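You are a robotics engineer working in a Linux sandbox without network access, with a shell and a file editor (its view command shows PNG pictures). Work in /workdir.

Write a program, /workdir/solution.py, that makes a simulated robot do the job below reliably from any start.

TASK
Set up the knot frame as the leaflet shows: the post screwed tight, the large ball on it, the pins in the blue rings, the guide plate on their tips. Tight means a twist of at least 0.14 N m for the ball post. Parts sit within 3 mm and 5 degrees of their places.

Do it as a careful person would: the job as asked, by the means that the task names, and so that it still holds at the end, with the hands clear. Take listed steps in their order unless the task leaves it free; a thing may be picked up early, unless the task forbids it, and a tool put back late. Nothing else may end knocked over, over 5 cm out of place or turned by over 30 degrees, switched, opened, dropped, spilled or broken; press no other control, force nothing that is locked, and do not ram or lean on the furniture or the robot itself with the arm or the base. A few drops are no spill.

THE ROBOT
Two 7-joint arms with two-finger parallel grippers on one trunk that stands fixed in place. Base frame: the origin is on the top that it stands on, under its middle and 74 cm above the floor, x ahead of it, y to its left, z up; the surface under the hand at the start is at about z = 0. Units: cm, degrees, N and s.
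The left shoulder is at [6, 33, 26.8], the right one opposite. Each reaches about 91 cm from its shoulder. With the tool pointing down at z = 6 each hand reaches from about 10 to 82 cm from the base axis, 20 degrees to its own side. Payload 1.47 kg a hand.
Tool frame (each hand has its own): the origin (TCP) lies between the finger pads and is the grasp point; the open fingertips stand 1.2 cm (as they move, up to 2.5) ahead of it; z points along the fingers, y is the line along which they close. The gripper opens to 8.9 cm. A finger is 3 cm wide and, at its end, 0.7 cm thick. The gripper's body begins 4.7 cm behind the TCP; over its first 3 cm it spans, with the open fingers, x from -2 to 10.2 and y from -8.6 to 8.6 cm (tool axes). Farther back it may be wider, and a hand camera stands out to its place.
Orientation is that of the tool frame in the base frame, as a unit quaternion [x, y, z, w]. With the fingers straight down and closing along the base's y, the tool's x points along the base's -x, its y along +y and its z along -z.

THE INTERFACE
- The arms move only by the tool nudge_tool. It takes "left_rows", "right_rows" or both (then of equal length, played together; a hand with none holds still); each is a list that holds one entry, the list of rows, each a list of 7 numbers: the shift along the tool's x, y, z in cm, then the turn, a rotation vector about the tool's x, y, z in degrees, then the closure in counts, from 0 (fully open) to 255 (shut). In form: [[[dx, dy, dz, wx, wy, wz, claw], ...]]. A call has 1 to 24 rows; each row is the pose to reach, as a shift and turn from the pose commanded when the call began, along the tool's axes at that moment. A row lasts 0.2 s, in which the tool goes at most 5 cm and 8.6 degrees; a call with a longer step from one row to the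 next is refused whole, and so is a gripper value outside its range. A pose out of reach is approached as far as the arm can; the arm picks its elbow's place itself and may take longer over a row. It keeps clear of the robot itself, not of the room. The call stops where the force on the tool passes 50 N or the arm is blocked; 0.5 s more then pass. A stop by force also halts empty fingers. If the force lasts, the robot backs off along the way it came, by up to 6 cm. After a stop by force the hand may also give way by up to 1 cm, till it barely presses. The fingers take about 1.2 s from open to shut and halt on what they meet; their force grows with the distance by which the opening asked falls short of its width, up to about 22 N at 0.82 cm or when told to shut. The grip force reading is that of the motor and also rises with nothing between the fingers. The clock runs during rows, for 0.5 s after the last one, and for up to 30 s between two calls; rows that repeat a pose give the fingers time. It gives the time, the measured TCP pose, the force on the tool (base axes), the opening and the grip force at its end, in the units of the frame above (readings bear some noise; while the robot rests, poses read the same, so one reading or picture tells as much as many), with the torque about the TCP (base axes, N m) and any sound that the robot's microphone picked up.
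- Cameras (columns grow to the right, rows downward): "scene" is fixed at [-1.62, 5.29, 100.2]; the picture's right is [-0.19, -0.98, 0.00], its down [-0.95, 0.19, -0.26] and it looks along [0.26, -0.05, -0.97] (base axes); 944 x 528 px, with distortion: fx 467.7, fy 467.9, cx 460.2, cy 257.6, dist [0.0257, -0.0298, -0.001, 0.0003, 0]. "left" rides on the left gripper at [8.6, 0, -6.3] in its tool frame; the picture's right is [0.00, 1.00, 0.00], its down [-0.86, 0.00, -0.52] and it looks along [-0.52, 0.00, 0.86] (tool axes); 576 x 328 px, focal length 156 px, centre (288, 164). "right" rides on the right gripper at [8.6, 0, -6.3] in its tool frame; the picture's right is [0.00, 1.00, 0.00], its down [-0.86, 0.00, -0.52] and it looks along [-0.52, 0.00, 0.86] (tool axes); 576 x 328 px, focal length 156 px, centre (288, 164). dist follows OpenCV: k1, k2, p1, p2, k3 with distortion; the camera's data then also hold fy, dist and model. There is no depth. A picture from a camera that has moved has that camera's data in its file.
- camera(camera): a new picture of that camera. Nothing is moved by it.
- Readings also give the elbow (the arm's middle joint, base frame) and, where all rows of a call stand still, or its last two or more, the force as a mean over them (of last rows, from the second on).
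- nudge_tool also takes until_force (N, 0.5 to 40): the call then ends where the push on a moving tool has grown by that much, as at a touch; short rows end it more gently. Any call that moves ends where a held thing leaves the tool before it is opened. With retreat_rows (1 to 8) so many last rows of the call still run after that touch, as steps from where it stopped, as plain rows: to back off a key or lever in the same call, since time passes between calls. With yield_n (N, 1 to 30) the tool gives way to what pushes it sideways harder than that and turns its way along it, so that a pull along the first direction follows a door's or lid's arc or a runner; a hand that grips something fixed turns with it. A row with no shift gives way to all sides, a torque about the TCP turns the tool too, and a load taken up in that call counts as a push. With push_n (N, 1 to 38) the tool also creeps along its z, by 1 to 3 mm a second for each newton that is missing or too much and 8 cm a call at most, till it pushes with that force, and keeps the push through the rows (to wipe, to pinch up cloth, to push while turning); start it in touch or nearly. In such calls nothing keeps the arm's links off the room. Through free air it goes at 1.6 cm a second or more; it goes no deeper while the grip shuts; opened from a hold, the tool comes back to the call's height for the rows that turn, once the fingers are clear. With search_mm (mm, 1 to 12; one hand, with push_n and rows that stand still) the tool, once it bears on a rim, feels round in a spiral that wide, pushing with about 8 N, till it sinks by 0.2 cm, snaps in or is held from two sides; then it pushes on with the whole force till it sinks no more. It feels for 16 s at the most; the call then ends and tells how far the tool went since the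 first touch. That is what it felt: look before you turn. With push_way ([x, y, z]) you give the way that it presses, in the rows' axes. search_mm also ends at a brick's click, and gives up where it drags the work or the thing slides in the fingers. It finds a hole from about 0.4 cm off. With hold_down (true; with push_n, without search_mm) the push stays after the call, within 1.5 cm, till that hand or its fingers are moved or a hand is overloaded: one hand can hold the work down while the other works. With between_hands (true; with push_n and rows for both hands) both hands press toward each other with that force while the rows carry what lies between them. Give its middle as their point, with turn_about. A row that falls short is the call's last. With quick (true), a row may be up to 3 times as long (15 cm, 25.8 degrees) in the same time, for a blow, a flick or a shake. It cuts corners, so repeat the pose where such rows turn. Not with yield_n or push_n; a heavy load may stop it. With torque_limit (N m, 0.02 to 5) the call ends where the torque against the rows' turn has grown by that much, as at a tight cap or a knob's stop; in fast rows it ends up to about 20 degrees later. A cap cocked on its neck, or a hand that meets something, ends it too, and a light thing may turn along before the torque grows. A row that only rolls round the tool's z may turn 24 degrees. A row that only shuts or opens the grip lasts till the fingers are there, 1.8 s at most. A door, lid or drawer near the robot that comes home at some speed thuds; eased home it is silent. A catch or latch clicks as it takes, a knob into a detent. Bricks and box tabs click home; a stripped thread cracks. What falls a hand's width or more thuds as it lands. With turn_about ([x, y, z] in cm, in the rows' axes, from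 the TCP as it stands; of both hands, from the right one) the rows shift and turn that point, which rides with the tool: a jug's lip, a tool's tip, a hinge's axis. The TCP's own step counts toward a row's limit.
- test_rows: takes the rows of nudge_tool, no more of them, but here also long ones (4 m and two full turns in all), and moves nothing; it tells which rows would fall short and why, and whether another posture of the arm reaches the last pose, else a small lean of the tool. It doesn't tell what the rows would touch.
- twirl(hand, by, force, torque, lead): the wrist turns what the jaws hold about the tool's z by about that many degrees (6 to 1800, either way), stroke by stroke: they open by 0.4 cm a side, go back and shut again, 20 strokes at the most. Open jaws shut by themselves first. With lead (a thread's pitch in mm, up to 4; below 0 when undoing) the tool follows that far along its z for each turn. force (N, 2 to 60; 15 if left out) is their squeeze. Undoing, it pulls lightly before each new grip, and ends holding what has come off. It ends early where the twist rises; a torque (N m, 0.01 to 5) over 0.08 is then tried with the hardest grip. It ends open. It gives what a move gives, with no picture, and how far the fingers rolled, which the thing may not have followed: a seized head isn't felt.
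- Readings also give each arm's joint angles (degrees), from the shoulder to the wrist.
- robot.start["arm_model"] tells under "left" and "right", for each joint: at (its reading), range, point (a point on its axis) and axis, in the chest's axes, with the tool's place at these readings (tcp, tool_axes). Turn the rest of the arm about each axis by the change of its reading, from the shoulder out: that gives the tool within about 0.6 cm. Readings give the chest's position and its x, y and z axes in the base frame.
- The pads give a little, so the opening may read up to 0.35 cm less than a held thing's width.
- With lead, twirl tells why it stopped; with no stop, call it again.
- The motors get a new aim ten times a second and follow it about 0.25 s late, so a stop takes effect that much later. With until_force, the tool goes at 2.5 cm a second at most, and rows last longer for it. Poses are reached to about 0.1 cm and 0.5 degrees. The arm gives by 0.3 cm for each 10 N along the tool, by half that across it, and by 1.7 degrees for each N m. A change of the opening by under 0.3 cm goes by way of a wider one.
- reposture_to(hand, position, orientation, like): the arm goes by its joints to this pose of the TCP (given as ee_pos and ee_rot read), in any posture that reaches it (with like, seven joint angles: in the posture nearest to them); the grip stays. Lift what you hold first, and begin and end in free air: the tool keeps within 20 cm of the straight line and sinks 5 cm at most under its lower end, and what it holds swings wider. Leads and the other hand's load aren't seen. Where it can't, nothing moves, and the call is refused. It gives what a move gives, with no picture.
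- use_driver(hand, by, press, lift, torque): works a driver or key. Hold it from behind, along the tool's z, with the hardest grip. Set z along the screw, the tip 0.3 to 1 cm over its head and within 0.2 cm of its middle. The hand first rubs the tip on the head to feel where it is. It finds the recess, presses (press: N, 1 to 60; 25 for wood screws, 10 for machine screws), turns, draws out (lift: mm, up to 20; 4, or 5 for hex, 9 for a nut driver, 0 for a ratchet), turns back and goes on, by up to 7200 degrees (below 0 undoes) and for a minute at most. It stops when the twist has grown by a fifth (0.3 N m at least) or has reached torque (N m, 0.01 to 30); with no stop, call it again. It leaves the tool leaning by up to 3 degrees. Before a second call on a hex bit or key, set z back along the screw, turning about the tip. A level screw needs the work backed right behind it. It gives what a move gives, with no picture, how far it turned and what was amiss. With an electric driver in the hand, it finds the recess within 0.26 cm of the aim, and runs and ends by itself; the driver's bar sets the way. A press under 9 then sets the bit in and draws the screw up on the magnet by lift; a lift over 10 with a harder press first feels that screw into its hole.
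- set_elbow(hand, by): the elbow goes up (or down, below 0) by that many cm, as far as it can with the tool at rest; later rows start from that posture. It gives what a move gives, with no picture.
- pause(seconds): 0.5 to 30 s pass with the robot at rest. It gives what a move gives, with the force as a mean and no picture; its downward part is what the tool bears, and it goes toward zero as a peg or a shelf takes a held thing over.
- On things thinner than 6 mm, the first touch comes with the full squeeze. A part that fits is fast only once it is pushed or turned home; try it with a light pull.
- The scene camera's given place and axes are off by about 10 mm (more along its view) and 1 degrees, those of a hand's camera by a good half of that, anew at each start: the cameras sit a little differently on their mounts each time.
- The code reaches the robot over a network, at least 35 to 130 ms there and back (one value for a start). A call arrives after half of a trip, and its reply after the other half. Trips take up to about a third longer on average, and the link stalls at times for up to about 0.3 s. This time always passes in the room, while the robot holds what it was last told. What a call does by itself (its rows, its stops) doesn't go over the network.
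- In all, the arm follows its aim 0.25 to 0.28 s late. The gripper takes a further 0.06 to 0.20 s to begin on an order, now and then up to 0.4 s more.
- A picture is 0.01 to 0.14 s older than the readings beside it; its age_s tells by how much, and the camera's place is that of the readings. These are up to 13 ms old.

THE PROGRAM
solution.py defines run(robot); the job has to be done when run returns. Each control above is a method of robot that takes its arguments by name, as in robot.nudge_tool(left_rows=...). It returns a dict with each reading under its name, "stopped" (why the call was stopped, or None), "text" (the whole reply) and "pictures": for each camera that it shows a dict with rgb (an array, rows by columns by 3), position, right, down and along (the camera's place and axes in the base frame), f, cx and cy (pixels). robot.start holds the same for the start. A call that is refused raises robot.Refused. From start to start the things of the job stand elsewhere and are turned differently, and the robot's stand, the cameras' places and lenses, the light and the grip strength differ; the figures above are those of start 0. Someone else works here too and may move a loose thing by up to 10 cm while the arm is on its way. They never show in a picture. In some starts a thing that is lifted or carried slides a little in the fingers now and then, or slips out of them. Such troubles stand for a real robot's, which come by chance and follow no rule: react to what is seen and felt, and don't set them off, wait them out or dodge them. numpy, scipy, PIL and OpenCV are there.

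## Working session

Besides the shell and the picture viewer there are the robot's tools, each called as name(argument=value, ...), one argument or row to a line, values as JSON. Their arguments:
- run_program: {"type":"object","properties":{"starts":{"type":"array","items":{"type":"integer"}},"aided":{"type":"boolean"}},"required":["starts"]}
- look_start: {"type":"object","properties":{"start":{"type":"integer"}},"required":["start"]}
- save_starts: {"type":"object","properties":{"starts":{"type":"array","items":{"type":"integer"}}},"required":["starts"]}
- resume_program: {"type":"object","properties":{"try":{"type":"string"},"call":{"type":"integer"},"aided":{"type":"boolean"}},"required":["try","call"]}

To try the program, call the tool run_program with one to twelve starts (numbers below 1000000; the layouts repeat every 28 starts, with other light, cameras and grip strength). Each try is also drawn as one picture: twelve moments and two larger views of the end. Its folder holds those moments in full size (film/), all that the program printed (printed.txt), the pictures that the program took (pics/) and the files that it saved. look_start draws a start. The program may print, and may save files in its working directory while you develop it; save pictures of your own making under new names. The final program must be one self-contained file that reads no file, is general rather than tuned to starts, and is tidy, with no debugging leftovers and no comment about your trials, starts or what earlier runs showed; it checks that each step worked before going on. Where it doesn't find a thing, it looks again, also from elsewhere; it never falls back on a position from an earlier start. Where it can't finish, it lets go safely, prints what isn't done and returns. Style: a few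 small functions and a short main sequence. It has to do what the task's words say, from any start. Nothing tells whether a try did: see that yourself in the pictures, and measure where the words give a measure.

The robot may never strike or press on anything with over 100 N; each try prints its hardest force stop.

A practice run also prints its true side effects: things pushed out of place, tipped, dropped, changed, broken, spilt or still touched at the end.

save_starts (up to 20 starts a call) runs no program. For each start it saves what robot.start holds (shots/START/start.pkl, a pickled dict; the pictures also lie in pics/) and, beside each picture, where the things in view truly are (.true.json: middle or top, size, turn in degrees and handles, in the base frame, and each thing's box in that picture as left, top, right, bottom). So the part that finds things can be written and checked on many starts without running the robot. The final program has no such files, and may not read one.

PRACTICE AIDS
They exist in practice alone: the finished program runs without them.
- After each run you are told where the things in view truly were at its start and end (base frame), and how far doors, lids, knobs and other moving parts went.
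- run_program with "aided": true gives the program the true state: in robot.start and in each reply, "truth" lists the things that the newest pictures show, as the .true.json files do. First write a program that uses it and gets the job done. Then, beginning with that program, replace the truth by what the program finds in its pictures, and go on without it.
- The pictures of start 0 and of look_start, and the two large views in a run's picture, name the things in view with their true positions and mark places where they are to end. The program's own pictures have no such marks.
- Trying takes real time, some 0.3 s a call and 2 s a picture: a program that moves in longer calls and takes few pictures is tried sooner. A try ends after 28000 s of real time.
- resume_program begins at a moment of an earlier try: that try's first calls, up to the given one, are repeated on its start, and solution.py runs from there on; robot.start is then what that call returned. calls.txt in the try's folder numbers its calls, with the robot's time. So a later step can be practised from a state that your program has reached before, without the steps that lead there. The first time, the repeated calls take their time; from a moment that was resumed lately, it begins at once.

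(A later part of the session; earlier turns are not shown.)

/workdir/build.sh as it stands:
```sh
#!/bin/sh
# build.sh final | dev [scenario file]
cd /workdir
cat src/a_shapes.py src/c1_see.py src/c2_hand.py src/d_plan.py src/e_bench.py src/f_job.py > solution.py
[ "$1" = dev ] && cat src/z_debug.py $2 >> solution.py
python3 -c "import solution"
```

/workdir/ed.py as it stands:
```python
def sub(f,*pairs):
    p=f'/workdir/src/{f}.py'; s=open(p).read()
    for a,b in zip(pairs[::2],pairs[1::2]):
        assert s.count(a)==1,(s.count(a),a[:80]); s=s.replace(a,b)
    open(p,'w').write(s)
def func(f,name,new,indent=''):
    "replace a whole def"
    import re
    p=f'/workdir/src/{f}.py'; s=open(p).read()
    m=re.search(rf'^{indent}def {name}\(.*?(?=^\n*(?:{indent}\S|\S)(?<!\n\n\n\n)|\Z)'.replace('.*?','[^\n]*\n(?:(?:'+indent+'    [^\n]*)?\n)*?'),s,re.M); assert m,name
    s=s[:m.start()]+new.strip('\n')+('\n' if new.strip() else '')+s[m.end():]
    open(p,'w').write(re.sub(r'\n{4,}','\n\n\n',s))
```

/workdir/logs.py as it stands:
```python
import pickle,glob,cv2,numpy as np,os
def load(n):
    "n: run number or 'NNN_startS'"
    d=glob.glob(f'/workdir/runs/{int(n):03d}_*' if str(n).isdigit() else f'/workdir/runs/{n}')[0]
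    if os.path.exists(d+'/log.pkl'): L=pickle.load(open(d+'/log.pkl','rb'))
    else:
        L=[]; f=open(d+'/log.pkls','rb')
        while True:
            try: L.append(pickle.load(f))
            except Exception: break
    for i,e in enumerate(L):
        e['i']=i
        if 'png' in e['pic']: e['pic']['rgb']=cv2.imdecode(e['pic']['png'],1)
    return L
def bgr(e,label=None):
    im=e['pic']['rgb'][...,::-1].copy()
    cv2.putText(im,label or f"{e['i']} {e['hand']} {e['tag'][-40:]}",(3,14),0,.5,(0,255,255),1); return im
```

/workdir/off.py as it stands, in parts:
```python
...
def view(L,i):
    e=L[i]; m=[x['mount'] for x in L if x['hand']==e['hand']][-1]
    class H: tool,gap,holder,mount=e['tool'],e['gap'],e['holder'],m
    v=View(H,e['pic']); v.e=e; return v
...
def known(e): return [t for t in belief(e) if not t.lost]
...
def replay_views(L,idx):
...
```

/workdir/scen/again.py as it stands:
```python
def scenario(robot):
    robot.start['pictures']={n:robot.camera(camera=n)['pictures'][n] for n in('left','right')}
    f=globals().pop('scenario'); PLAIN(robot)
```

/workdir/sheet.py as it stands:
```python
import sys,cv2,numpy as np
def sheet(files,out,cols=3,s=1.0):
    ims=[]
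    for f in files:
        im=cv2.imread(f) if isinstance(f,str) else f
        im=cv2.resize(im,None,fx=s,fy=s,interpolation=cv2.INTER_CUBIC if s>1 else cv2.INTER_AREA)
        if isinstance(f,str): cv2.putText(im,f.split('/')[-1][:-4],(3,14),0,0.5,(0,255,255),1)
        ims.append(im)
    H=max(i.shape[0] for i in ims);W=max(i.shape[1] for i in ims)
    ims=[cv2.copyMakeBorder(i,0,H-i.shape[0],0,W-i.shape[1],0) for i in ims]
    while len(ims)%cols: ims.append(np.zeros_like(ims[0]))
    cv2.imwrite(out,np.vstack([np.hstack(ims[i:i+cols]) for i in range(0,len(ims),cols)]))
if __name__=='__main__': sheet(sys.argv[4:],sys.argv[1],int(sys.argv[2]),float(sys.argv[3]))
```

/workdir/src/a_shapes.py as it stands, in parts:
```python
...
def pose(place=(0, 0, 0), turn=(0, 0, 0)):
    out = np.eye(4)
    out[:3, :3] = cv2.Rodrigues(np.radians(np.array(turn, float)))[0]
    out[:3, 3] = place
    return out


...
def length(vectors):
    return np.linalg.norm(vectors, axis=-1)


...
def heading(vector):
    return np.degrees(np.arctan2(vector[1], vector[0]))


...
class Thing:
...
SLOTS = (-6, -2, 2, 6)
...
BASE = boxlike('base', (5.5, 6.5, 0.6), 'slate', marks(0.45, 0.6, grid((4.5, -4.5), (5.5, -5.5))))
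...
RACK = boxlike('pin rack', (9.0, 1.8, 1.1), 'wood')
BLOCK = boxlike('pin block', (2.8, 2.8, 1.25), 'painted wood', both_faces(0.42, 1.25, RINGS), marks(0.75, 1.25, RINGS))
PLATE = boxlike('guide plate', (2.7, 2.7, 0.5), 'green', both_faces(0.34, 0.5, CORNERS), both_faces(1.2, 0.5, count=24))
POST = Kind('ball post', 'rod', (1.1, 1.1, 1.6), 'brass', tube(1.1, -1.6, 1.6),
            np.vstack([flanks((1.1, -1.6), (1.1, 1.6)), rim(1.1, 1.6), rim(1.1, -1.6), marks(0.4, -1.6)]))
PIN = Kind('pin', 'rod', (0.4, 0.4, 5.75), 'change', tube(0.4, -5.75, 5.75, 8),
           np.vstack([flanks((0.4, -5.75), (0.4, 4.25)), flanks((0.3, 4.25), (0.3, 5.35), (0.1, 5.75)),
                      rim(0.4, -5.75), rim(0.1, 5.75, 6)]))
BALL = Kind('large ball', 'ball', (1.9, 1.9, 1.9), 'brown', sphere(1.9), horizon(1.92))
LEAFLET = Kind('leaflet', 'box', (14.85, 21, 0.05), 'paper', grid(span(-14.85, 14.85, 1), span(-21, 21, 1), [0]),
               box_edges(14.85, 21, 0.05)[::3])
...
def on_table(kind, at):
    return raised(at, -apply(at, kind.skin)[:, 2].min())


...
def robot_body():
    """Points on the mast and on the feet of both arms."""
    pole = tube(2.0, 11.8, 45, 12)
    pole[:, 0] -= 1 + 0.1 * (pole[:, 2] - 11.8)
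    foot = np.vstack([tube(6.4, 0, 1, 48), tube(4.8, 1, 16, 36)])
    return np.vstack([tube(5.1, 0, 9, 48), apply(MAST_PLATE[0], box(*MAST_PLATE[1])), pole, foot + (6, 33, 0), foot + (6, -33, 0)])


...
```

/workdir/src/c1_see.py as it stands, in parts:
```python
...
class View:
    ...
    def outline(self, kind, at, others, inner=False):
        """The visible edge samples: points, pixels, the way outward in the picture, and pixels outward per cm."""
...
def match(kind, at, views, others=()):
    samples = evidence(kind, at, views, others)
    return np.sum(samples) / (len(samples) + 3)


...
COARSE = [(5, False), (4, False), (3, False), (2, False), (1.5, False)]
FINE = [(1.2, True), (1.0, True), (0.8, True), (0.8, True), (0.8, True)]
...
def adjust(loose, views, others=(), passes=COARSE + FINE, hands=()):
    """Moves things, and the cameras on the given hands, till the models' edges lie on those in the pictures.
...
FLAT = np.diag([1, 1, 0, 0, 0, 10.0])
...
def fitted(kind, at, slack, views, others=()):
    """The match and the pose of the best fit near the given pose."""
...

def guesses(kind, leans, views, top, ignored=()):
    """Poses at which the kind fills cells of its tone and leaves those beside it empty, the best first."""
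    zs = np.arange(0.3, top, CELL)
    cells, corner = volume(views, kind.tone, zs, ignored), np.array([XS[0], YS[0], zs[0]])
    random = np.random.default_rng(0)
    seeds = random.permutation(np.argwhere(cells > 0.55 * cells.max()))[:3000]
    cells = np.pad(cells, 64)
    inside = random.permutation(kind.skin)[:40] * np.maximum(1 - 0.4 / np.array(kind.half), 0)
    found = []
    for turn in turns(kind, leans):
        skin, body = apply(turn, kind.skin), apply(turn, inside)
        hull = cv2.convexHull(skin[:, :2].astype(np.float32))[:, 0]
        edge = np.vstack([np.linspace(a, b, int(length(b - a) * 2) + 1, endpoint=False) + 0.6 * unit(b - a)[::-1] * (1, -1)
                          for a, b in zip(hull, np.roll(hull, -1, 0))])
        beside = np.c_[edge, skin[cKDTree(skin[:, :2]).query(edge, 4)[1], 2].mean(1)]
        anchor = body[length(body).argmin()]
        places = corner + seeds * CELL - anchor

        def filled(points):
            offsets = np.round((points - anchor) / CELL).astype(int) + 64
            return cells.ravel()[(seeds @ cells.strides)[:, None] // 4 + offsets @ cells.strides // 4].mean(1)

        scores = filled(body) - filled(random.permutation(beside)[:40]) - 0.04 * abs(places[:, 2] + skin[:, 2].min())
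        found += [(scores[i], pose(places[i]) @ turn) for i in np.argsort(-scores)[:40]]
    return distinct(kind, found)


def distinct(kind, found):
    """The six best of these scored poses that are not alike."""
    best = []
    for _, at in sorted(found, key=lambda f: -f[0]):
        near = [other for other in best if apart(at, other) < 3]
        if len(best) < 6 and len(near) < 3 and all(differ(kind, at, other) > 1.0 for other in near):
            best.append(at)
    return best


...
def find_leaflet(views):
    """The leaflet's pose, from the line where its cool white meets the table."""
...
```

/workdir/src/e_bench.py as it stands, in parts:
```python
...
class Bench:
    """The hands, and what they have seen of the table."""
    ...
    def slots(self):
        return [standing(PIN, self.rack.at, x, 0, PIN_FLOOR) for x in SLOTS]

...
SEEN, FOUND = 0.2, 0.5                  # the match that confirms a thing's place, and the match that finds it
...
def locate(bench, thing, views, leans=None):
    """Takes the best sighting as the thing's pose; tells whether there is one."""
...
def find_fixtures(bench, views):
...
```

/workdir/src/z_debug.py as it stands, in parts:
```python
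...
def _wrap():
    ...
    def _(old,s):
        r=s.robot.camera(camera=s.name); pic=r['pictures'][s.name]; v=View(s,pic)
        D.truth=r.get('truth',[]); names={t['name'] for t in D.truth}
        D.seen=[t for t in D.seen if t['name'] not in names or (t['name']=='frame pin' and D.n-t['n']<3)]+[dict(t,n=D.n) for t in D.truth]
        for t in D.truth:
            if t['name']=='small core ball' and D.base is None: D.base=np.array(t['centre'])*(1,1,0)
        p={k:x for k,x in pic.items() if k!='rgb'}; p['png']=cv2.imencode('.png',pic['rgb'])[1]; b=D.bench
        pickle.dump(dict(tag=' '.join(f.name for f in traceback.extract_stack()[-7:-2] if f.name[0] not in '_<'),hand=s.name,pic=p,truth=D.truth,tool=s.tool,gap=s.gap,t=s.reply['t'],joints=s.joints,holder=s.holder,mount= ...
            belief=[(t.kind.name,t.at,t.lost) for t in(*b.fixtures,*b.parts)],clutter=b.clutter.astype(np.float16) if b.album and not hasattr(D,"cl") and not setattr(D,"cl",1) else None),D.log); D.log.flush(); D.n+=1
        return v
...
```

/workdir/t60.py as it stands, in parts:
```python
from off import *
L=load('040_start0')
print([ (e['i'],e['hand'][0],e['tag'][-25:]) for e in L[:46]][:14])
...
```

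```bash
cd /workdir && cat > t61.py <<'E'
from off import *
import glob,os,pickle
def head(n,k=46):
    L=[]; f=open(f'runs/{n}/log.pkls','rb')
    while len(L)<k:
        try: L.append(pickle.load(f))
        except Exception: break
    for i,e in enumerate(L):
        e['i']=i
        if 'png' in e['pic']: e['pic']['rgb']=cv2.imdecode(e['pic']['png'],1)
    return L
src=open('src/c1_see.py').read()
import re
g=src[src.index('def guesses('):src.index('def distinct(')]
exec(g.replace('def guesses','def g_old'))
exec(g.replace('def guesses','def g_new').replace("anchor = body[length(body).argmin()]","anchor = body[np.argsort(length(body))[20]]"))
names=[p.split('/')[1] for p in sorted(glob.glob('runs/03[0246]*/log.pkls'))]
jobs=[('040_start0',r) for r in (range(0,3),range(10,13),range(22,25),range(33,36))]+[(n,range(3)) for n in names]
for n,idx in jobs:
    L=head(n,max(idx)+1 if n!='040_start0' else 46)
    tr=[t for e in L for t in e['truth'] if t['name']=='small core ball']
    if not tr: continue
    true=np.array(tr[0]['centre'])[:2]+(-12.03,6.95)
    V,H=replay_views(L,idx); out=[]
    for G in g_old,g_new:
        gs=G(BASE,(0,),V,4)
        fits=[fitted(BASE,on_table(BASE,at),FLAT,V) for at in gs]
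        s,a=max(fits,key=lambda f:f[0])
        wrong=max([f[0] for f in fits if length(f[1][:2,3]-true)>3],default=0)
        out.append(f'{s:.2f} err {length(a[:2,3]-true):.1f} yaw {(heading(a[:3,0])+90)%180-90:.0f} good {sum(length(f[1][:2,3]-true)<1.6 for f in fits)} wrong {wrong:.2f}')
    print(n,*out,sep=' | ')
E
python3 t61.py 2>&1
```

```text
040_start0 | 0.23 err 24.0 yaw -55 good 0 wrong 0.23 | 0.46 err 0.4 yaw -0 good 3 wrong 0.12
040_start0 | 0.23 err 1.7 yaw 89 good 0 wrong 0.02 | 0.51 err 0.8 yaw -0 good 3 wrong 0.03
040_start0 | 0.13 err 23.1 yaw 15 good 0 wrong 0.13 | 0.31 err 2.1 yaw -90 good 0 wrong 0.14
040_start0 | 0.17 err 4.6 yaw -3 good 0 wrong 0.17 | 0.39 err 1.2 yaw -3 good 1 wrong 0.16
030_start112 | 0.83 err 0.1 yaw 0 good 5 wrong 0.00 | 0.83 err 0.1 yaw 0 good 5 wrong 0.18
030_start113 | 0.56 err 0.5 yaw -0 good 6 wrong 0.00 | 0.56 err 0.5 yaw -0 good 5 wrong 0.00
030_start116 | 0.44 err 0.4 yaw -1 good 5 wrong 0.00 | 0.46 err 0.5 yaw -1 good 5 wrong 0.06
030_start118 | 0.56 err 1.3 yaw -1 good 5 wrong 0.00 | 0.56 err 1.3 yaw -1 good 5 wrong 0.00
030_start123 | 0.38 err 0.7 yaw -0 good 6 wrong 0.00 | 0.38 err 0.7 yaw -0 good 6 wrong 0.00
030_start124 | 0.54 err 0.8 yaw -0 good 4 wrong 0.00 | 0.54 err 0.8 yaw 0 good 5 wrong 0.00
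030_start125 | 0.48 err 0.2 yaw 0 good 6 wrong 0.00 | 0.48 err 0.2 yaw 0 good 5 wrong 0.00
030_start128 | 0.93 err 0.2 yaw 1 good 5 wrong 0.00 | 0.93 err 0.2 yaw 1 good 6 wrong 0.00
030_start132 | 0.47 err 0.9 yaw -1 good 3 wrong 0.06 | 0.47 err 0.9 yaw -1 good 4 wrong 0.00
030_start133 | 0.62 err 0.6 yaw -0 good 5 wrong 0.00 | 0.62 err 0.6 yaw -0 good 5 wrong 0.00
030_start138 | 0.52 err 0.5 yaw 0 good 5 wrong 0.00 | 0.52 err 0.5 yaw 1 good 6 wrong 0.00
030_start139 | 0.65 err 0.2 yaw 0 good 5 wrong 0.00 | 0.66 err 0.2 yaw 1 good 6 wrong 0.00
032_start140 | 0.50 err 0.6 yaw -0 good 3 wrong 0.00 | 0.51 err 0.6 yaw -0 good 3 wrong 0.00
032_start142 | 0.41 err 0.6 yaw 0 good 3 wrong 0.06 | 0.41 err 0.6 yaw -0 good 4 wrong 0.00
032_start143 | 0.38 err 0.7 yaw 0 good 4 wrong 0.00 | 0.38 err 0.7 yaw -0 good 4 wrong 0.00
032_start147 | 0.68 err 0.5 yaw -0 good 6 wrong 0.00 | 0.68 err 0.6 yaw -0 good 5 wrong 0.00
032_start148 | 0.67 err 0.1 yaw -0 good 5 wrong 0.00 | 0.67 err 0.1 yaw -0 good 5 wrong 0.00
032_start149 | 0.33 err 0.7 yaw -0 good 5 wrong 0.00 | 0.35 err 1.1 yaw -0 good 6 wrong 0.00
032_start150 | 0.61 err 0.7 yaw 1 good 6 wrong 0.00 | 0.61 err 0.7 yaw 1 good 5 wrong 0.00
032_start154 | 0.38 err 0.9 yaw 0 good 6 wrong 0.00 | 0.37 err 1.0 yaw -1 good 4 wrong 0.00
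032_start156 | 0.55 err 0.6 yaw 0 good 4 wrong 0.09 | 0.55 err 0.5 yaw 0 good 4 wrong 0.10
032_start157 | 0.47 err 1.1 yaw -1 good 6 wrong 0.00 | 0.47 err 1.1 yaw -1 good 6 wrong 0.00
032_start163 | 0.60 err 0.2 yaw -1 good 3 wrong 0.00 | 0.60 err 0.2 yaw -1 good 5 wrong 0.00
032_start164 | 0.35 err 0.5 yaw -1 good 6 wrong 0.00 | 0.37 err 0.6 yaw -0 good 6 wrong 0.00
034_start170 | 0.65 err 0.5 yaw -0 good 5 wrong 0.00 | 0.65 err 0.5 yaw -0 good 4 wrong 0.00
034_start172 | 0.46 err 0.6 yaw 1 good 4 wrong 0.04 | 0.47 err 0.6 yaw 0 good 3 wrong 0.08
034_start173 | 0.43 err 0.6 yaw -2 good 5 wrong 0.16 | 0.43 err 0.5 yaw -2 good 5 wrong 0.17
034_start175 | 0.58 err 1.2 yaw -0 good 4 wrong 0.24 | 0.58 err 1.3 yaw -0 good 4 wrong 0.24
034_start180 | 0.56 err 0.4 yaw -0 good 6 wrong 0.00 | 0.56 err 0.3 yaw -0 good 6 wrong 0.00
034_start183 | 0.61 err 0.4 yaw -0 good 4 wrong 0.00 | 0.61 err 0.4 yaw -0 good 5 wrong 0.00
034_start185 | 0.59 err 0.5 yaw -0 good 6 wrong 0.00 | 0.59 err 0.5 yaw -0 good 6 wrong 0.00
034_start186 | 0.39 err 0.8 yaw -1 good 3 wrong 0.18 | 0.38 err 0.9 yaw -0 good 3 wrong 0.19
034_start187 | 0.49 err 1.0 yaw 1 good 6 wrong 0.00 | 0.48 err 0.9 yaw 2 good 6 wrong 0.00
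034_start190 | 0.62 err 1.0 yaw 1 good 4 wrong 0.00 | 0.62 err 1.0 yaw 1 good 3 wrong 0.00
034_start191 | 0.63 err 0.5 yaw -1 good 4 wrong 0.00 | 0.63 err 0.5 yaw -1 good 3 wrong 0.00
034_start193 | 0.35 err 1.1 yaw 0 good 5 wrong 0.00 | 0.34 err 1.2 yaw -0 good 5 wrong 0.00
036_start11 | 0.49 err 0.7 yaw 0 good 5 wrong 0.00 | 0.49 err 0.7 yaw 0 good 6 wrong 0.00
036_start13 | 0.59 err 0.4 yaw -0 good 5 wrong 0.00 | 0.59 err 0.4 yaw -0 good 6 wrong 0.00
036_start19 | 0.35 err 1.2 yaw -0 good 4 wrong 0.00 | 0.34 err 1.3 yaw 0 good 6 wrong 0.00
036_start2 | 0.44 err 0.7 yaw 0 good 6 wrong 0.00 | 0.44 err 0.7 yaw 0 good 6 wrong 0.00
036_start4 | 0.55 err 0.9 yaw 0 good 6 wrong 0.00 | 0.54 err 0.9 yaw 0 good 5 wrong 0.00
036_start6 | 0.33 err 1.2 yaw 1 good 4 wrong 0.00 | 0.34 err 1.1 yaw 89 good 5 wrong 0.00
036_start7 | 0.41 err 0.8 yaw 1 good 4 wrong 0.00 | 0.41 err 0.8 yaw 1 good 5 wrong 0.00
036_start9 | 0.45 err 0.9 yaw 1 good 6 wrong 0.00 | 0.44 err 1.0 yaw 2 good 6 wrong 0.00
```

```bash
cd /workdir && cat > t62.py <<'E'
from off import *
import glob,os,pickle
exec(open('t61.py').read().split("src=open")[0].split("import glob,os,pickle")[1])
src=open('src/c1_see.py').read()
g=src[src.index('def guesses('):src.index('def distinct(')]
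mode=sys.argv[1]
if 'new' in mode: exec(g.replace("anchor = body[length(body).argmin()]","anchor = body[np.argsort(length(body))[20*(kind is BASE)]]"))
def pipeline(L,idx):
    V,H=replay_views(L,idx)
    b=Bench.__new__(Bench)
    b.fixtures=b.base,b.rack,b.leaflet=Thing(BASE),Thing(RACK),Thing(LEAFLET); b.bulky=b.block,b.post,b.ball,b.plate=Thing(BLOCK),Thing(POST),Thing(BALL),Thing(PLATE)
    b.pins=[Thing(PIN) for _ in SLOTS]; b.parts=[*b.bulky,*b.pins]; b.clutter=robot_body(); b.hands=H
    first=V[0].hand; views=[v for v in V if v.hand is first]
    find_fixtures(b,views[:3]); y0=heading(b.base.at[:3,0])
    for views in views,V:
        adjust({b.base: FLAT}, views, b.known(), [(8, False), (6, False)] + COARSE, {view.hand for view in views})
    find_fixtures(b,views)
    loose = [part for part in b.bulky if locate(b, part, views, leans=(0,))]
    adjust({thing: FLAT for thing in (b.base, b.rack, *loose)}, views, b.known(), COARSE + FINE + FINE, b.hands)
    return b,y0,[match(f.kind,f.at,views,b.known(f)) for f in (b.base,b.rack)],len(loose)
names=[p.split('/')[1] for p in sorted(glob.glob('runs/03[02469]*/log.pkls'))]
jobs=[('040_start0',r) for r in (range(0,10),range(10,22),range(22,33),range(33,45))]+[(n,None) for n in names]
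for n,idx in jobs:
    L=head(n,14 if n!='040_start0' else 46)
    if idx is None:
        idx=[e['i'] for e in L if e['tag'].endswith('take_stock survey') or e['tag'].endswith('take_stock survey orbit')]
    tr=[t for e in L for t in e['truth'] if t['name']=='small core ball']
    if not tr: continue
    true=np.array(tr[0]['centre'])[:2]+(-12.03,6.95)
    b,y0,m,k=pipeline(L,idx)
    print(n,len(idx),f'y0 {(y0+90)%180-90:.0f} err {length(b.base.at[:2,3]-true):.2f} yaw {(heading(b.base.at[:3,0])+90)%180-90:.1f} match {m[0]:.2f} {m[1]:.2f} loose {k}',flush=True)
E
(OMP_NUM_THREADS=1 OPENBLAS_NUM_THREADS=1 timeout 560 python3 t62.py old > t62old.txt 2>&1 &
OMP_NUM_THREADS=1 OPENBLAS_NUM_THREADS=1 timeout 560 python3 t62.py new > t62new.txt 2>&1; wait); paste -d'|' t62old.txt <(cut -d' ' -f3- t62new.txt)
```

```text
040_start0 10 y0 -55 err 42.99 yaw -0.0 match 0.21 0.74 loose 1|y0 -55 err 42.99 yaw -0.0 match 0.21 0.74 loose 1
040_start0 12 y0 89 err 4.48 yaw 0.0 match 0.37 0.74 loose 3|y0 89 err 4.48 yaw 0.0 match 0.37 0.74 loose 3
040_start0 11 y0 15 err 3.88 yaw -89.7 match 0.15 0.74 loose 1|y0 15 err 3.88 yaw -89.7 match 0.15 0.74 loose 1
040_start0 12 y0 -3 err 1.39 yaw 89.9 match 0.42 0.75 loose 3|y0 -3 err 1.39 yaw 89.9 match 0.42 0.75 loose 3
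030_start112 12 y0 0 err 0.04 yaw -0.0 match 0.93 0.84 loose 4|y0 0 err 0.04 yaw -0.0 match 0.93 0.84 loose 4
030_start113 12 y0 -0 err 0.03 yaw -0.0 match 0.88 0.81 loose 4|y0 -0 err 0.03 yaw -0.0 match 0.88 0.81 loose 4
030_start116 12 y0 -1 err 0.06 yaw -0.0 match 0.84 0.78 loose 4|y0 -1 err 0.06 yaw -0.0 match 0.84 0.78 loose 4
030_start118 12 y0 -1 err 0.04 yaw -0.1 match 0.81 0.78 loose 4|y0 -1 err 0.04 yaw -0.1 match 0.81 0.78 loose 4
030_start123 12 y0 -0 err 0.05 yaw -0.1 match 0.84 0.80 loose 4|y0 -0 err 0.05 yaw -0.1 match 0.84 0.80 loose 4
030_start124 12 y0 -0 err 0.05 yaw -0.1 match 0.83 0.71 loose 4|y0 -0 err 0.05 yaw -0.1 match 0.83 0.71 loose 4
030_start125 12 y0 0 err 0.05 yaw -0.0 match 0.86 0.84 loose 4|y0 0 err 0.05 yaw -0.0 match 0.86 0.84 loose 4
030_start128 12 y0 1 err 0.07 yaw 0.0 match 0.90 0.83 loose 4|y0 1 err 0.07 yaw 0.0 match 0.90 0.83 loose 4
030_start132 12 y0 -1 err 0.05 yaw 0.0 match 0.94 0.85 loose 3|y0 -1 err 0.05 yaw 0.0 match 0.94 0.85 loose 3
030_start133 12 y0 -0 err 0.05 yaw -0.1 match 0.92 0.85 loose 4|y0 -0 err 0.05 yaw -0.1 match 0.92 0.85 loose 4
030_start138 12 y0 0 err 0.04 yaw -0.0 match 0.93 0.82 loose 4|y0 0 err 0.04 yaw -0.0 match 0.93 0.82 loose 4
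030_start139 12 y0 0 err 0.07 yaw -0.0 match 0.87 0.79 loose 4|y0 0 err 0.07 yaw -0.0 match 0.87 0.79 loose 4
032_start140 12 y0 -0 err 0.05 yaw -0.0 match 0.92 0.82 loose 4|y0 -0 err 0.05 yaw -0.0 match 0.92 0.82 loose 4
032_start142 12 y0 0 err 0.05 yaw -0.0 match 0.92 0.86 loose 4|y0 0 err 0.05 yaw -0.0 match 0.92 0.86 loose 4
032_start143 12 y0 0 err 0.04 yaw -0.1 match 0.87 0.81 loose 4|y0 0 err 0.04 yaw -0.1 match 0.87 0.81 loose 4
032_start147 12 y0 -0 err 0.04 yaw -0.0 match 0.93 0.83 loose 4|y0 -0 err 0.04 yaw -0.0 match 0.93 0.83 loose 4
032_start148 12 y0 -0 err 0.09 yaw -0.0 match 0.89 0.79 loose 4|y0 -0 err 0.09 yaw -0.0 match 0.89 0.79 loose 4
032_start149 12 y0 -0 err 0.05 yaw -0.1 match 0.87 0.79 loose 4|y0 -0 err 0.05 yaw -0.1 match 0.87 0.79 loose 4
032_start150 12 y0 1 err 0.04 yaw -0.1 match 0.95 0.84 loose 4|y0 1 err 0.04 yaw -0.1 match 0.95 0.84 loose 4
032_start154 12 y0 0 err 0.06 yaw -0.0 match 0.88 0.80 loose 4|y0 0 err 0.06 yaw -0.0 match 0.88 0.80 loose 4
032_start156 12 y0 0 err 0.04 yaw 0.1 match 0.83 0.76 loose 4|y0 0 err 0.04 yaw 0.1 match 0.83 0.76 loose 4
032_start157 12 y0 -1 err 0.06 yaw -0.0 match 0.88 0.81 loose 4|y0 -1 err 0.06 yaw -0.0 match 0.88 0.81 loose 4
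032_start163 12 y0 -1 err 0.06 yaw 0.0 match 0.84 0.70 loose 3|y0 -1 err 0.06 yaw 0.0 match 0.84 0.70 loose 3
032_start164 12 y0 -1 err 0.05 yaw -0.1 match 0.85 0.74 loose 4|y0 -1 err 0.05 yaw -0.1 match 0.85 0.74 loose 4
034_start170 12 y0 -0 err 0.05 yaw -0.1 match 0.86 0.79 loose 4|y0 -0 err 0.05 yaw -0.1 match 0.86 0.79 loose 4
034_start172 12 y0 1 err 0.06 yaw -0.0 match 0.86 0.76 loose 4|y0 1 err 0.06 yaw -0.0 match 0.86 0.76 loose 4
034_start173 12 y0 -2 err 0.05 yaw -0.0 match 0.88 0.79 loose 4|y0 -2 err 0.05 yaw -0.0 match 0.88 0.79 loose 4
034_start175 12 y0 -0 err 0.06 yaw -0.1 match 0.93 0.82 loose 4|y0 -0 err 0.06 yaw -0.1 match 0.93 0.82 loose 4
034_start180 12 y0 -0 err 0.06 yaw -0.0 match 0.86 0.72 loose 4|y0 -0 err 0.06 yaw -0.0 match 0.86 0.72 loose 4
034_start183 12 y0 -0 err 0.05 yaw 0.0 match 0.83 0.79 loose 4|y0 -0 err 0.05 yaw 0.0 match 0.83 0.79 loose 4
034_start185 12 y0 -0 err 0.05 yaw 0.0 match 0.91 0.79 loose 4|y0 -0 err 0.05 yaw 0.0 match 0.91 0.79 loose 4
034_start186 12 y0 -1 err 0.06 yaw -0.0 match 0.87 0.79 loose 4|y0 -1 err 0.06 yaw -0.0 match 0.87 0.79 loose 4
034_start187 12 y0 1 err 0.05 yaw -0.0 match 0.92 0.85 loose 4|y0 1 err 0.05 yaw -0.0 match 0.92 0.85 loose 4
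034_start190 12 y0 1 err 0.04 yaw -0.1 match 0.92 0.86 loose 4|y0 1 err 0.04 yaw -0.1 match 0.92 0.86 loose 4
034_start191 12 y0 -1 err 0.07 yaw -0.0 match 0.91 0.85 loose 4|y0 -1 err 0.07 yaw -0.0 match 0.91 0.85 loose 4
034_start193 12 y0 0 err 0.05 yaw -0.0 match 0.86 0.78 loose 4|y0 0 err 0.05 yaw -0.0 match 0.86 0.78 loose 4
036_start11 12 y0 0 err 0.05 yaw 0.0 match 0.80 0.73 loose 4|y0 0 err 0.05 yaw 0.0 match 0.80 0.73 loose 4
036_start13 12 y0 -0 err 0.04 yaw -0.1 match 0.90 0.84 loose 4|y0 -0 err 0.04 yaw -0.1 match 0.90 0.84 loose 4
036_start19 12 y0 -0 err 0.06 yaw -0.0 match 0.88 0.78 loose 4|y0 -0 err 0.06 yaw -0.0 match 0.88 0.78 loose 4
036_start2 12 y0 0 err 0.04 yaw -0.1 match 0.90 0.84 loose 4|y0 0 err 0.04 yaw -0.1 match 0.90 0.84 loose 4
036_start4 12 y0 0 err 0.05 yaw -0.1 match 0.84 0.73 loose 4|y0 0 err 0.05 yaw -0.1 match 0.84 0.73 loose 4
036_start6 12 y0 1 err 0.07 yaw -0.1 match 0.92 0.87 loose 4|y0 1 err 0.07 yaw -0.1 match 0.92 0.87 loose 4
036_start7 12 y0 1 err 0.07 yaw -0.0 match 0.88 0.79 loose 4|y0 1 err 0.07 yaw -0.0 match 0.88 0.79 loose 4
036_start9 12 y0 1 err 0.06 yaw -0.1 match 0.90 0.83 loose 4|y0 1 err 0.06 yaw -0.1 match 0.90 0.83 loose 4
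039_start0 12 y0 0 err 0.05 yaw 0.1 match 0.90 0.77 loose 4|y0 0 err 0.05 yaw 0.1 match 0.90 0.77 loose 4
039_start10 12 y0 -1 err 0.06 yaw -0.0 match 0.89 0.81 loose 4|y0 -1 err 0.06 yaw -0.0 match 0.89 0.81 loose 4
039_start12 12 y0 -0 err 0.05 yaw -0.1 match 0.85 0.77 loose 4|y0 -0 err 0.05 yaw -0.1 match 0.85 0.77 loose 4
039_start15 12 y0 -0 err 0.07 yaw -0.2 match 0.88 0.80 loose 4|y0 -0 err 0.07 yaw -0.2 match 0.88 0.80 loose 4
039_start18 12 y0 -0 err 0.06 yaw -0.0 match 0.91 0.81 loose 3|y0 -0 err 0.06 yaw -0.0 match 0.91 0.81 loose 3
```

```bash
cd /workdir && sed -i 's/^if .new. in mode: exec(\(.*\))$/import off\nif "new" in mode: exec(\1,vars(off))/' t62.py && grep -n "in mode" t62.py && sed -i "s#^names=.*#names=[p.split('/')[1] for p in sorted(glob.glob('runs/03[02469]*/log.pkls'))][int(sys.argv[2])::2]#" t62.py && (OMP_NUM_THREADS=1 OPENBLAS_NUM_THREADS=1 timeout 560 python3 t62.py new 0 > t62a.txt 2>&1 &
OMP_NUM_THREADS=1 OPENBLAS_NUM_THREADS=1 timeout 560 python3 t62.py new 1 > t62b.txt 2>&1; wait); (cat t62a.txt; tail -n +5 t62b.txt) | awk '$1=="040_start0" || $4>3 || $4<-3 || $6>0.1 || $10<0.8' ; cat t62a.txt t62b.txt | wc -l
```

```text
8:if "new" in mode: exec(g.replace("anchor = body[length(body).argmin()]","anchor = body[np.argsort(length(body))[20*(kind is BASE)]]"),vars(off))
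040_start0 10 y0 -0 err 0.05 yaw 0.1 match 0.90 0.77 loose 3
040_start0 12 y0 -0 err 0.04 yaw -0.0 match 0.87 0.74 loose 3
040_start0 11 y0 -90 err 0.02 yaw 0.1 match 0.89 0.74 loose 1
040_start0 12 y0 -3 err 0.04 yaw 0.0 match 0.87 0.75 loose 3
036_start6 12 y0 89 err 0.05 yaw -0.1 match 0.92 0.85 loose 0
60
```

```bash
cd /workdir && python3 - <<'E'
from ed import sub
sub('c1_see',"""        anchor = body[length(body).argmin()]
""","""        anchor = body[np.argsort(length(body))[20 * (kind is BASE)]]        # a part may lie on the base's middle
""")
sub('e_bench',"""    bench.leaflet.at, bench.leaflet.lost = find_leaflet(views)[1], False
    for pin, slot in zip(bench.pins, bench.slots()):
        pin.at, pin.lost = slot, False

""","""    bench.leaflet.at, bench.leaflet.lost = find_leaflet(views)[1], False
    for pin, slot in zip(bench.pins, bench.slots()):
        pin.at, pin.lost = slot, False


def calibrate(bench, views):
    \"\"\"Finds roughly how the cameras sit on the hands, from the base's outline.\"\"\"
    adjust({bench.base: FLAT}, views, bench.known(), [(8, False), (6, False)] + COARSE, {view.hand for view in views})

""",
"""        adjust({bench.base: FLAT}, views, bench.known(), [(8, False), (6, False)] + COARSE, {view.hand for view in views})
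    find_fixtures(bench, views)
""","""        calibrate(bench, views)
    find_fixtures(bench, views)
    calibrate(bench, views)
""",
"bench.known(fixture)) < 2 * SEEN:","bench.known(fixture)) < FOUND:")
E
cat > t63.py <<'E'
from off import *
import glob,os,pickle
exec(open('t61.py').read().split("src=open")[0].split("import glob,os,pickle")[1])
def pipeline(L,idx,wrong):
    V,H=replay_views(L,idx)
    b=Bench.__new__(Bench)
    b.fixtures=b.base,b.rack,b.leaflet=Thing(BASE),Thing(RACK),Thing(LEAFLET); b.bulky=b.block,b.post,b.ball,b.plate=Thing(BLOCK),Thing(POST),Thing(BALL),Thing(PLATE)
    b.pins=[Thing(PIN) for _ in SLOTS]; b.parts=[*b.bulky,*b.pins]; b.clutter=robot_body(); b.hands=H
    first=V[0].hand; views=[v for v in V if v.hand is first]
    find_fixtures(b,views[:3])
    if wrong: b.base.at=fitted(BASE,b.base.at@pose((1,1,0),(0,0,90)),FLAT,views[:3])[1]
    y0=heading(b.base.at[:3,0])
    for views in views,V: calibrate(b,views)
    find_fixtures(b,views); calibrate(b,views)
    loose = [part for part in b.bulky if locate(b, part, views, leans=(0,))]
    adjust({thing: FLAT for thing in (b.base, b.rack, *loose)}, views, b.known(), COARSE + FINE + FINE, b.hands)
    return b,y0,[match(f.kind,f.at,views,b.known(f)) for f in (b.base,b.rack)],len(loose)
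wrong=int(sys.argv[1])
names=[p.split('/')[1] for p in sorted(glob.glob('runs/03[02469]*/log.pkls'))]
jobs=[('040_start0',r) for r in (range(0,10),range(10,22),range(22,33),range(33,45))]+[(n,None) for n in names]
for n,idx in jobs:
    L=head(n,14 if n!='040_start0' else 46)
    if idx is None:
        idx=[e['i'] for e in L if e['tag'].endswith('take_stock survey') or e['tag'].endswith('take_stock survey orbit')]
    tr=[t for e in L for t in e['truth'] if t['name']=='small core ball']
    if not tr: continue
    true=np.array(tr[0]['centre'])[:2]+(-12.03,6.95)
    b,y0,m,k=pipeline(L,idx,wrong)
    dm=max(abs(h.mount-[x['mount'] for x in head(n,20) if x['hand']==h.name][-1]).max() for h in b.hands) if n!='040_start0' else 0
    print(n,len(idx),f'y0 {(y0+90)%180-90:.0f} err {length(b.base.at[:2,3]-true):.2f} yaw {(heading(b.base.at[:3,0])+90)%180-90:.1f} match {m[0]:.2f} {m[1]:.2f} loose {k} dm {dm:.2f}',flush=True)
E
(OMP_NUM_THREADS=1 OPENBLAS_NUM_THREADS=1 python3 t63.py 0 > t63a.txt 2>&1 &
OMP_NUM_THREADS=1 OPENBLAS_NUM_THREADS=1 python3 t63.py 1 > t63b.txt 2>&1; wait); paste -d'|' t63a.txt <(cut -d' ' -f3- t63b.txt)
```

```text
040_start0 10 y0 -0 err 0.05 yaw 0.1 match 0.90 0.77 loose 3 dm 0.00|y0 -90 err 1.30 yaw -89.8 match 0.28 0.50 loose 0 dm 0.00
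040_start0 12 y0 -0 err 0.04 yaw -0.0 match 0.87 0.74 loose 3 dm 0.00|y0 89 err 0.04 yaw -0.0 match 0.87 0.74 loose 3 dm 0.00
040_start0 11 y0 -90 err 0.02 yaw 0.1 match 0.89 0.75 loose 3 dm 0.00|y0 0 err 0.02 yaw 0.1 match 0.89 0.75 loose 3 dm 0.00
040_start0 12 y0 -3 err 0.04 yaw 0.0 match 0.87 0.75 loose 3 dm 0.00|y0 89 err 0.04 yaw 0.0 match 0.87 0.75 loose 3 dm 0.00
030_start112 12 y0 0 err 0.04 yaw -0.0 match 0.93 0.84 loose 4 dm 0.20|y0 -89 err 0.04 yaw -0.0 match 0.93 0.83 loose 4 dm 0.20
030_start113 12 y0 -0 err 0.03 yaw -0.0 match 0.88 0.81 loose 4 dm 0.65|y0 89 err 0.03 yaw -0.0 match 0.88 0.78 loose 4 dm 0.65
030_start116 12 y0 -1 err 0.06 yaw -0.0 match 0.84 0.78 loose 4 dm 0.64|y0 -90 err 0.06 yaw -0.0 match 0.84 0.77 loose 4 dm 0.64
030_start118 12 y0 -1 err 0.04 yaw -0.1 match 0.81 0.78 loose 4 dm 0.73|y0 88 err 0.04 yaw -0.1 match 0.81 0.78 loose 4 dm 0.73
030_start123 12 y0 -0 err 0.05 yaw -0.1 match 0.84 0.80 loose 4 dm 1.06|y0 -89 err 0.05 yaw -0.1 match 0.84 0.79 loose 4 dm 1.06
030_start124 12 y0 0 err 0.05 yaw -0.1 match 0.83 0.71 loose 4 dm 1.26|y0 -90 err 0.05 yaw -0.1 match 0.83 0.71 loose 4 dm 1.26
030_start125 12 y0 0 err 0.05 yaw -0.0 match 0.86 0.84 loose 4 dm 0.57|y0 -89 err 0.05 yaw -0.0 match 0.86 0.83 loose 4 dm 0.57
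030_start128 12 y0 1 err 0.07 yaw 0.0 match 0.90 0.83 loose 4 dm 0.65|y0 -89 err 0.07 yaw 0.0 match 0.90 0.82 loose 4 dm 0.65
030_start132 12 y0 -1 err 0.05 yaw 0.0 match 0.94 0.85 loose 3 dm 0.64|y0 90 err 0.05 yaw 0.0 match 0.94 0.84 loose 4 dm 0.62
030_start133 12 y0 -0 err 0.05 yaw -0.1 match 0.92 0.85 loose 4 dm 0.52|y0 -90 err 0.05 yaw -0.1 match 0.92 0.84 loose 4 dm 0.52
030_start138 12 y0 1 err 0.04 yaw -0.0 match 0.93 0.82 loose 4 dm 0.44|y0 -89 err 0.04 yaw -0.0 match 0.93 0.82 loose 4 dm 0.44
030_start139 12 y0 1 err 0.07 yaw -0.0 match 0.87 0.79 loose 4 dm 0.46|y0 -89 err 0.07 yaw -0.0 match 0.87 0.79 loose 4 dm 0.46
032_start140 12 y0 -0 err 0.05 yaw -0.0 match 0.92 0.82 loose 4 dm 0.70|y0 90 err 0.05 yaw -0.0 match 0.92 0.81 loose 4 dm 0.70
032_start142 12 y0 -0 err 0.05 yaw -0.0 match 0.92 0.86 loose 4 dm 0.88|y0 89 err 0.05 yaw -0.0 match 0.92 0.83 loose 4 dm 0.88
032_start143 12 y0 -0 err 0.04 yaw -0.1 match 0.87 0.81 loose 4 dm 0.57|y0 90 err 0.04 yaw -0.1 match 0.87 0.80 loose 4 dm 0.57
032_start147 12 y0 -0 err 0.04 yaw -0.0 match 0.93 0.83 loose 4 dm 0.75|y0 -90 err 0.04 yaw -0.0 match 0.93 0.83 loose 4 dm 0.75
032_start148 12 y0 -0 err 0.09 yaw -0.0 match 0.89 0.79 loose 4 dm 0.78|y0 90 err 0.09 yaw -0.0 match 0.89 0.76 loose 3 dm 0.80
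032_start149 12 y0 -0 err 0.05 yaw -0.1 match 0.87 0.79 loose 4 dm 0.86|y0 86 err 0.05 yaw -0.1 match 0.87 0.79 loose 3 dm 0.87
032_start150 12 y0 1 err 0.04 yaw -0.1 match 0.95 0.84 loose 4 dm 0.66|y0 -90 err 0.04 yaw -0.1 match 0.95 0.81 loose 4 dm 0.66
032_start154 12 y0 -1 err 0.06 yaw -0.0 match 0.88 0.80 loose 4 dm 0.97|y0 88 err 0.06 yaw -0.0 match 0.88 0.78 loose 4 dm 0.97
032_start156 12 y0 0 err 0.04 yaw 0.1 match 0.83 0.76 loose 4 dm 0.00|y0 89 err 0.04 yaw 0.1 match 0.84 0.74 loose 4 dm 0.00
032_start157 12 y0 -1 err 0.06 yaw -0.0 match 0.88 0.81 loose 4 dm 1.03|y0 -90 err 1.92 yaw 89.2 match 0.30 0.33 loose 0 dm 3.14
032_start163 12 y0 -1 err 0.06 yaw 0.0 match 0.84 0.70 loose 3 dm 0.00|y0 90 err 0.06 yaw 0.0 match 0.84 0.70 loose 3 dm 0.00
032_start164 12 y0 -0 err 0.05 yaw -0.1 match 0.85 0.74 loose 4 dm 1.25|y0 90 err 0.05 yaw -0.1 match 0.85 0.72 loose 4 dm 1.25
034_start170 12 y0 -0 err 0.05 yaw -0.1 match 0.86 0.79 loose 4 dm 0.72|y0 89 err 0.05 yaw -0.1 match 0.86 0.78 loose 4 dm 0.72
034_start172 12 y0 0 err 0.06 yaw -0.0 match 0.86 0.76 loose 4 dm 0.54|y0 90 err 0.06 yaw -0.0 match 0.86 0.75 loose 4 dm 0.55
034_start173 12 y0 -2 err 0.05 yaw -0.0 match 0.88 0.79 loose 4 dm 0.83|y0 84 err 0.05 yaw -0.0 match 0.88 0.77 loose 4 dm 0.83
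034_start175 12 y0 -0 err 0.06 yaw -0.1 match 0.93 0.82 loose 4 dm 0.70|y0 -90 err 1.94 yaw 89.7 match 0.41 0.19 loose 0 dm 3.02
034_start180 12 y0 -0 err 0.06 yaw -0.0 match 0.86 0.72 loose 4 dm 0.41|y0 89 err 0.06 yaw -0.0 match 0.86 0.72 loose 4 dm 0.41
034_start183 12 y0 -0 err 0.05 yaw 0.0 match 0.83 0.79 loose 4 dm 0.70|y0 88 err 0.05 yaw 0.0 match 0.83 0.76 loose 4 dm 0.70
034_start185 12 y0 -0 err 0.05 yaw 0.0 match 0.91 0.79 loose 4 dm 0.90|y0 90 err 0.05 yaw 0.0 match 0.91 0.78 loose 4 dm 0.90
034_start186 12 y0 -0 err 0.06 yaw -0.0 match 0.87 0.79 loose 4 dm 1.07|y0 89 err 1.56 yaw 89.1 match 0.33 0.45 loose 0 dm 1.25
034_start187 12 y0 2 err 0.05 yaw -0.0 match 0.92 0.85 loose 4 dm 0.47|y0 -89 err 0.05 yaw -0.0 match 0.92 0.84 loose 4 dm 0.47
034_start190 12 y0 1 err 0.04 yaw -0.1 match 0.92 0.86 loose 4 dm 0.43|y0 -89 err 0.04 yaw -0.1 match 0.92 0.84 loose 4 dm 0.43
034_start191 12 y0 -1 err 0.07 yaw -0.0 match 0.91 0.85 loose 4 dm 0.85|y0 89 err 0.07 yaw -0.0 match 0.91 0.85 loose 4 dm 0.84
034_start193 12 y0 -0 err 0.05 yaw -0.0 match 0.86 0.78 loose 4 dm 0.00|y0 89 err 0.05 yaw -0.0 match 0.86 0.76 loose 4 dm 0.00
036_start11 12 y0 0 err 0.05 yaw 0.0 match 0.80 0.73 loose 4 dm 0.54|y0 90 err 1.88 yaw 89.4 match 0.31 0.27 loose 0 dm 2.85
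036_start13 12 y0 -0 err 0.04 yaw -0.1 match 0.90 0.84 loose 4 dm 0.75|y0 90 err 0.04 yaw -0.1 match 0.90 0.84 loose 4 dm 0.75
036_start19 12 y0 0 err 0.06 yaw -0.0 match 0.88 0.78 loose 4 dm 0.78|y0 89 err 0.06 yaw -0.0 match 0.88 0.78 loose 4 dm 0.78
036_start2 12 y0 0 err 0.04 yaw -0.1 match 0.90 0.84 loose 4 dm 0.64|y0 -90 err 0.04 yaw -0.1 match 0.90 0.83 loose 4 dm 0.64
036_start4 12 y0 0 err 0.05 yaw -0.1 match 0.84 0.73 loose 4 dm 0.89|y0 -90 err 0.05 yaw -0.1 match 0.84 0.72 loose 4 dm 0.89
036_start6 12 y0 89 err 0.07 yaw -0.1 match 0.92 0.87 loose 4 dm 0.77|y0 -0 err 0.07 yaw -0.1 match 0.92 0.87 loose 4 dm 0.77
036_start7 12 y0 1 err 0.07 yaw -0.0 match 0.88 0.79 loose 4 dm 1.08|y0 88 err 0.06 yaw -0.0 match 0.88 0.33 loose 4 dm 1.04
036_start9 12 y0 2 err 0.06 yaw -0.1 match 0.90 0.83 loose 4 dm 0.91|y0 -89 err 0.06 yaw -0.1 match 0.90 0.82 loose 4 dm 0.91
039_start0 12 y0 -0 err 0.05 yaw 0.1 match 0.90 0.77 loose 4 dm 1.48|y0 90 err 0.05 yaw 0.1 match 0.90 0.75 loose 4 dm 1.48
039_start10 12 y0 -0 err 0.06 yaw -0.0 match 0.89 0.81 loose 4 dm 0.58|y0 89 err 0.06 yaw -0.0 match 0.90 0.79 loose 3 dm 0.58
039_start12 12 y0 -0 err 0.05 yaw -0.1 match 0.85 0.77 loose 4 dm 0.57|y0 90 err 0.05 yaw -0.1 match 0.85 0.76 loose 4 dm 0.57
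039_start15 12 y0 -0 err 0.07 yaw -0.2 match 0.88 0.80 loose 4 dm 0.43|y0 -90 err 0.07 yaw -0.2 match 0.88 0.78 loose 4 dm 0.43
039_start18 12 y0 -0 err 0.06 yaw -0.0 match 0.91 0.81 loose 4 dm 0.03|y0 89 err 0.06 yaw -0.0 match 0.91 0.79 loose 4 dm 0.03
039_start21 12 y0 -0 err 0.06 yaw -0.1 match 0.92 0.83 loose 4 dm 0.28|y0 90 err 0.06 yaw -0.1 match 0.92 0.82 loose 4 dm 0.28
039_start3 12 y0 -1 err 0.05 yaw -0.0 match 0.89 0.82 loose 4 dm 0.62|y0 90 err 0.05 yaw -0.0 match 0.89 0.80 loose 4 dm 0.62
039_start5 12 y0 -0 err 0.05 yaw 0.0 match 0.87 0.77 loose 4 dm 0.66|y0 -90 err 0.05 yaw 0.0 match 0.87 0.76 loose 4 dm 0.66
```

```bash
cd /workdir && ./build.sh dev scen/again.py && sed -n 125,135p runs/039_start0/calls.txt | cut -c1-150; head -3 runs/040_start0/calls.txt | cut -c1-200
```

```text
125 221.6 s camera
126 221.8 s test_rows
127 226.0 s nudge_tool
128 226.1 s camera
129 226.3 s test_rows
130 230.5 s nudge_tool
131 230.7 s camera
132 231.4 s test_rows
133 233.4 s nudge_tool
134 233.5 s camera
135 233.7 s test_rows
1 3.0 s nudge_tool
2 6.1 s nudge_tool
3 6.2 s test_rows
```

resume_program(
  try="039_start0",
  call=130,
  aided=true,
)

```text
start 0: the program ran to its end; ended at 1164 s after 455 calls; force stops 0; side effects: none; picture: runs/041_start0/film.png
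truly, at the start (base frame, cm): pin block middle [12.5, -6.1, 1.3], turned 179.0 degrees; large core ball middle [31.6, 15.1, 1.9], turned 17.0 degrees; frame pin middle [21.5, -9.2, 6.2], turned 90.0 degrees; frame pin middle [25.0, -11.1, 6.2], turned 90.0 degrees; frame pin middle [28.6, -12.9, 6.2], turned 90.0 degrees; frame pin middle [32.1, -14.8, 6.2], turned 90.0 degrees; guide plate middle [10.8, 10.8, 0.5], turned 112.0 degrees; ball post middle [21.6, -17.6, 1.6], turned -79.0 degrees; knot frame leaflet middle [53.9, -1.8, 13.3], turned -90.0 degrees; small core ball middle [35.3, -2.9, 2.1], turned 90.0 degrees; spindle cap middle [38.8, 34.0, 0.9], turned -90.0 degrees; thumb nut middle [32.8, 35.0, 0.8], turned -90.0 degrees; red buckle tongue middle [22.9, 32.2, 0.7], turned -10.0 degrees; short post middle [32.1, 43.7, 3.1], turned 96.0 degrees; green bobbin middle [40.3, 48.5, 2.2], turned 90.0 degrees
truly, at the end (base frame, cm): pin block middle [23.3, 4.0, 2.5], turned -180.0 degrees; large core ball middle [23.3, 4.0, 8.6], turned 0.0 degrees; frame pin middle [21.2, 6.0, 7.0], turned 78.0 degrees; frame pin middle [21.3, 2.0, 7.0], turned 33.0 degrees; frame pin middle [25.3, 6.0, 7.0], turned 123.0 degrees; frame pin middle [25.2, 2.0, 7.0], turned 88.0 degrees; guide plate middle [23.3, 3.9, 11.7], turned 90.0 degrees; ball post middle [23.3, 4.0, 5.3], turned -149.0 degrees; bobbin spindle middle [39.8, 62.6, 4.2], turned 90.0 degrees; long post middle [32.0, 78.5, 3.1], turned -95.0 degrees; cuff loom bed middle [25.4, 60.0, 2.1], turned -90.0 degrees; orange bobbin middle [40.3, 71.5, 2.2], turned 90.0 degrees; bobbin spindle middle [39.8, 57.4, 4.2], turned 90.0 degrees; green bobbin middle [40.3, 48.5, 2.2], turned 90.0 degrees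; cuff loom leaflet middle [58.6, 60.0, 13.3], turned -90.0 degrees; short post middle [32.1, 43.7, 3.1], turned 96.0 degrees
```

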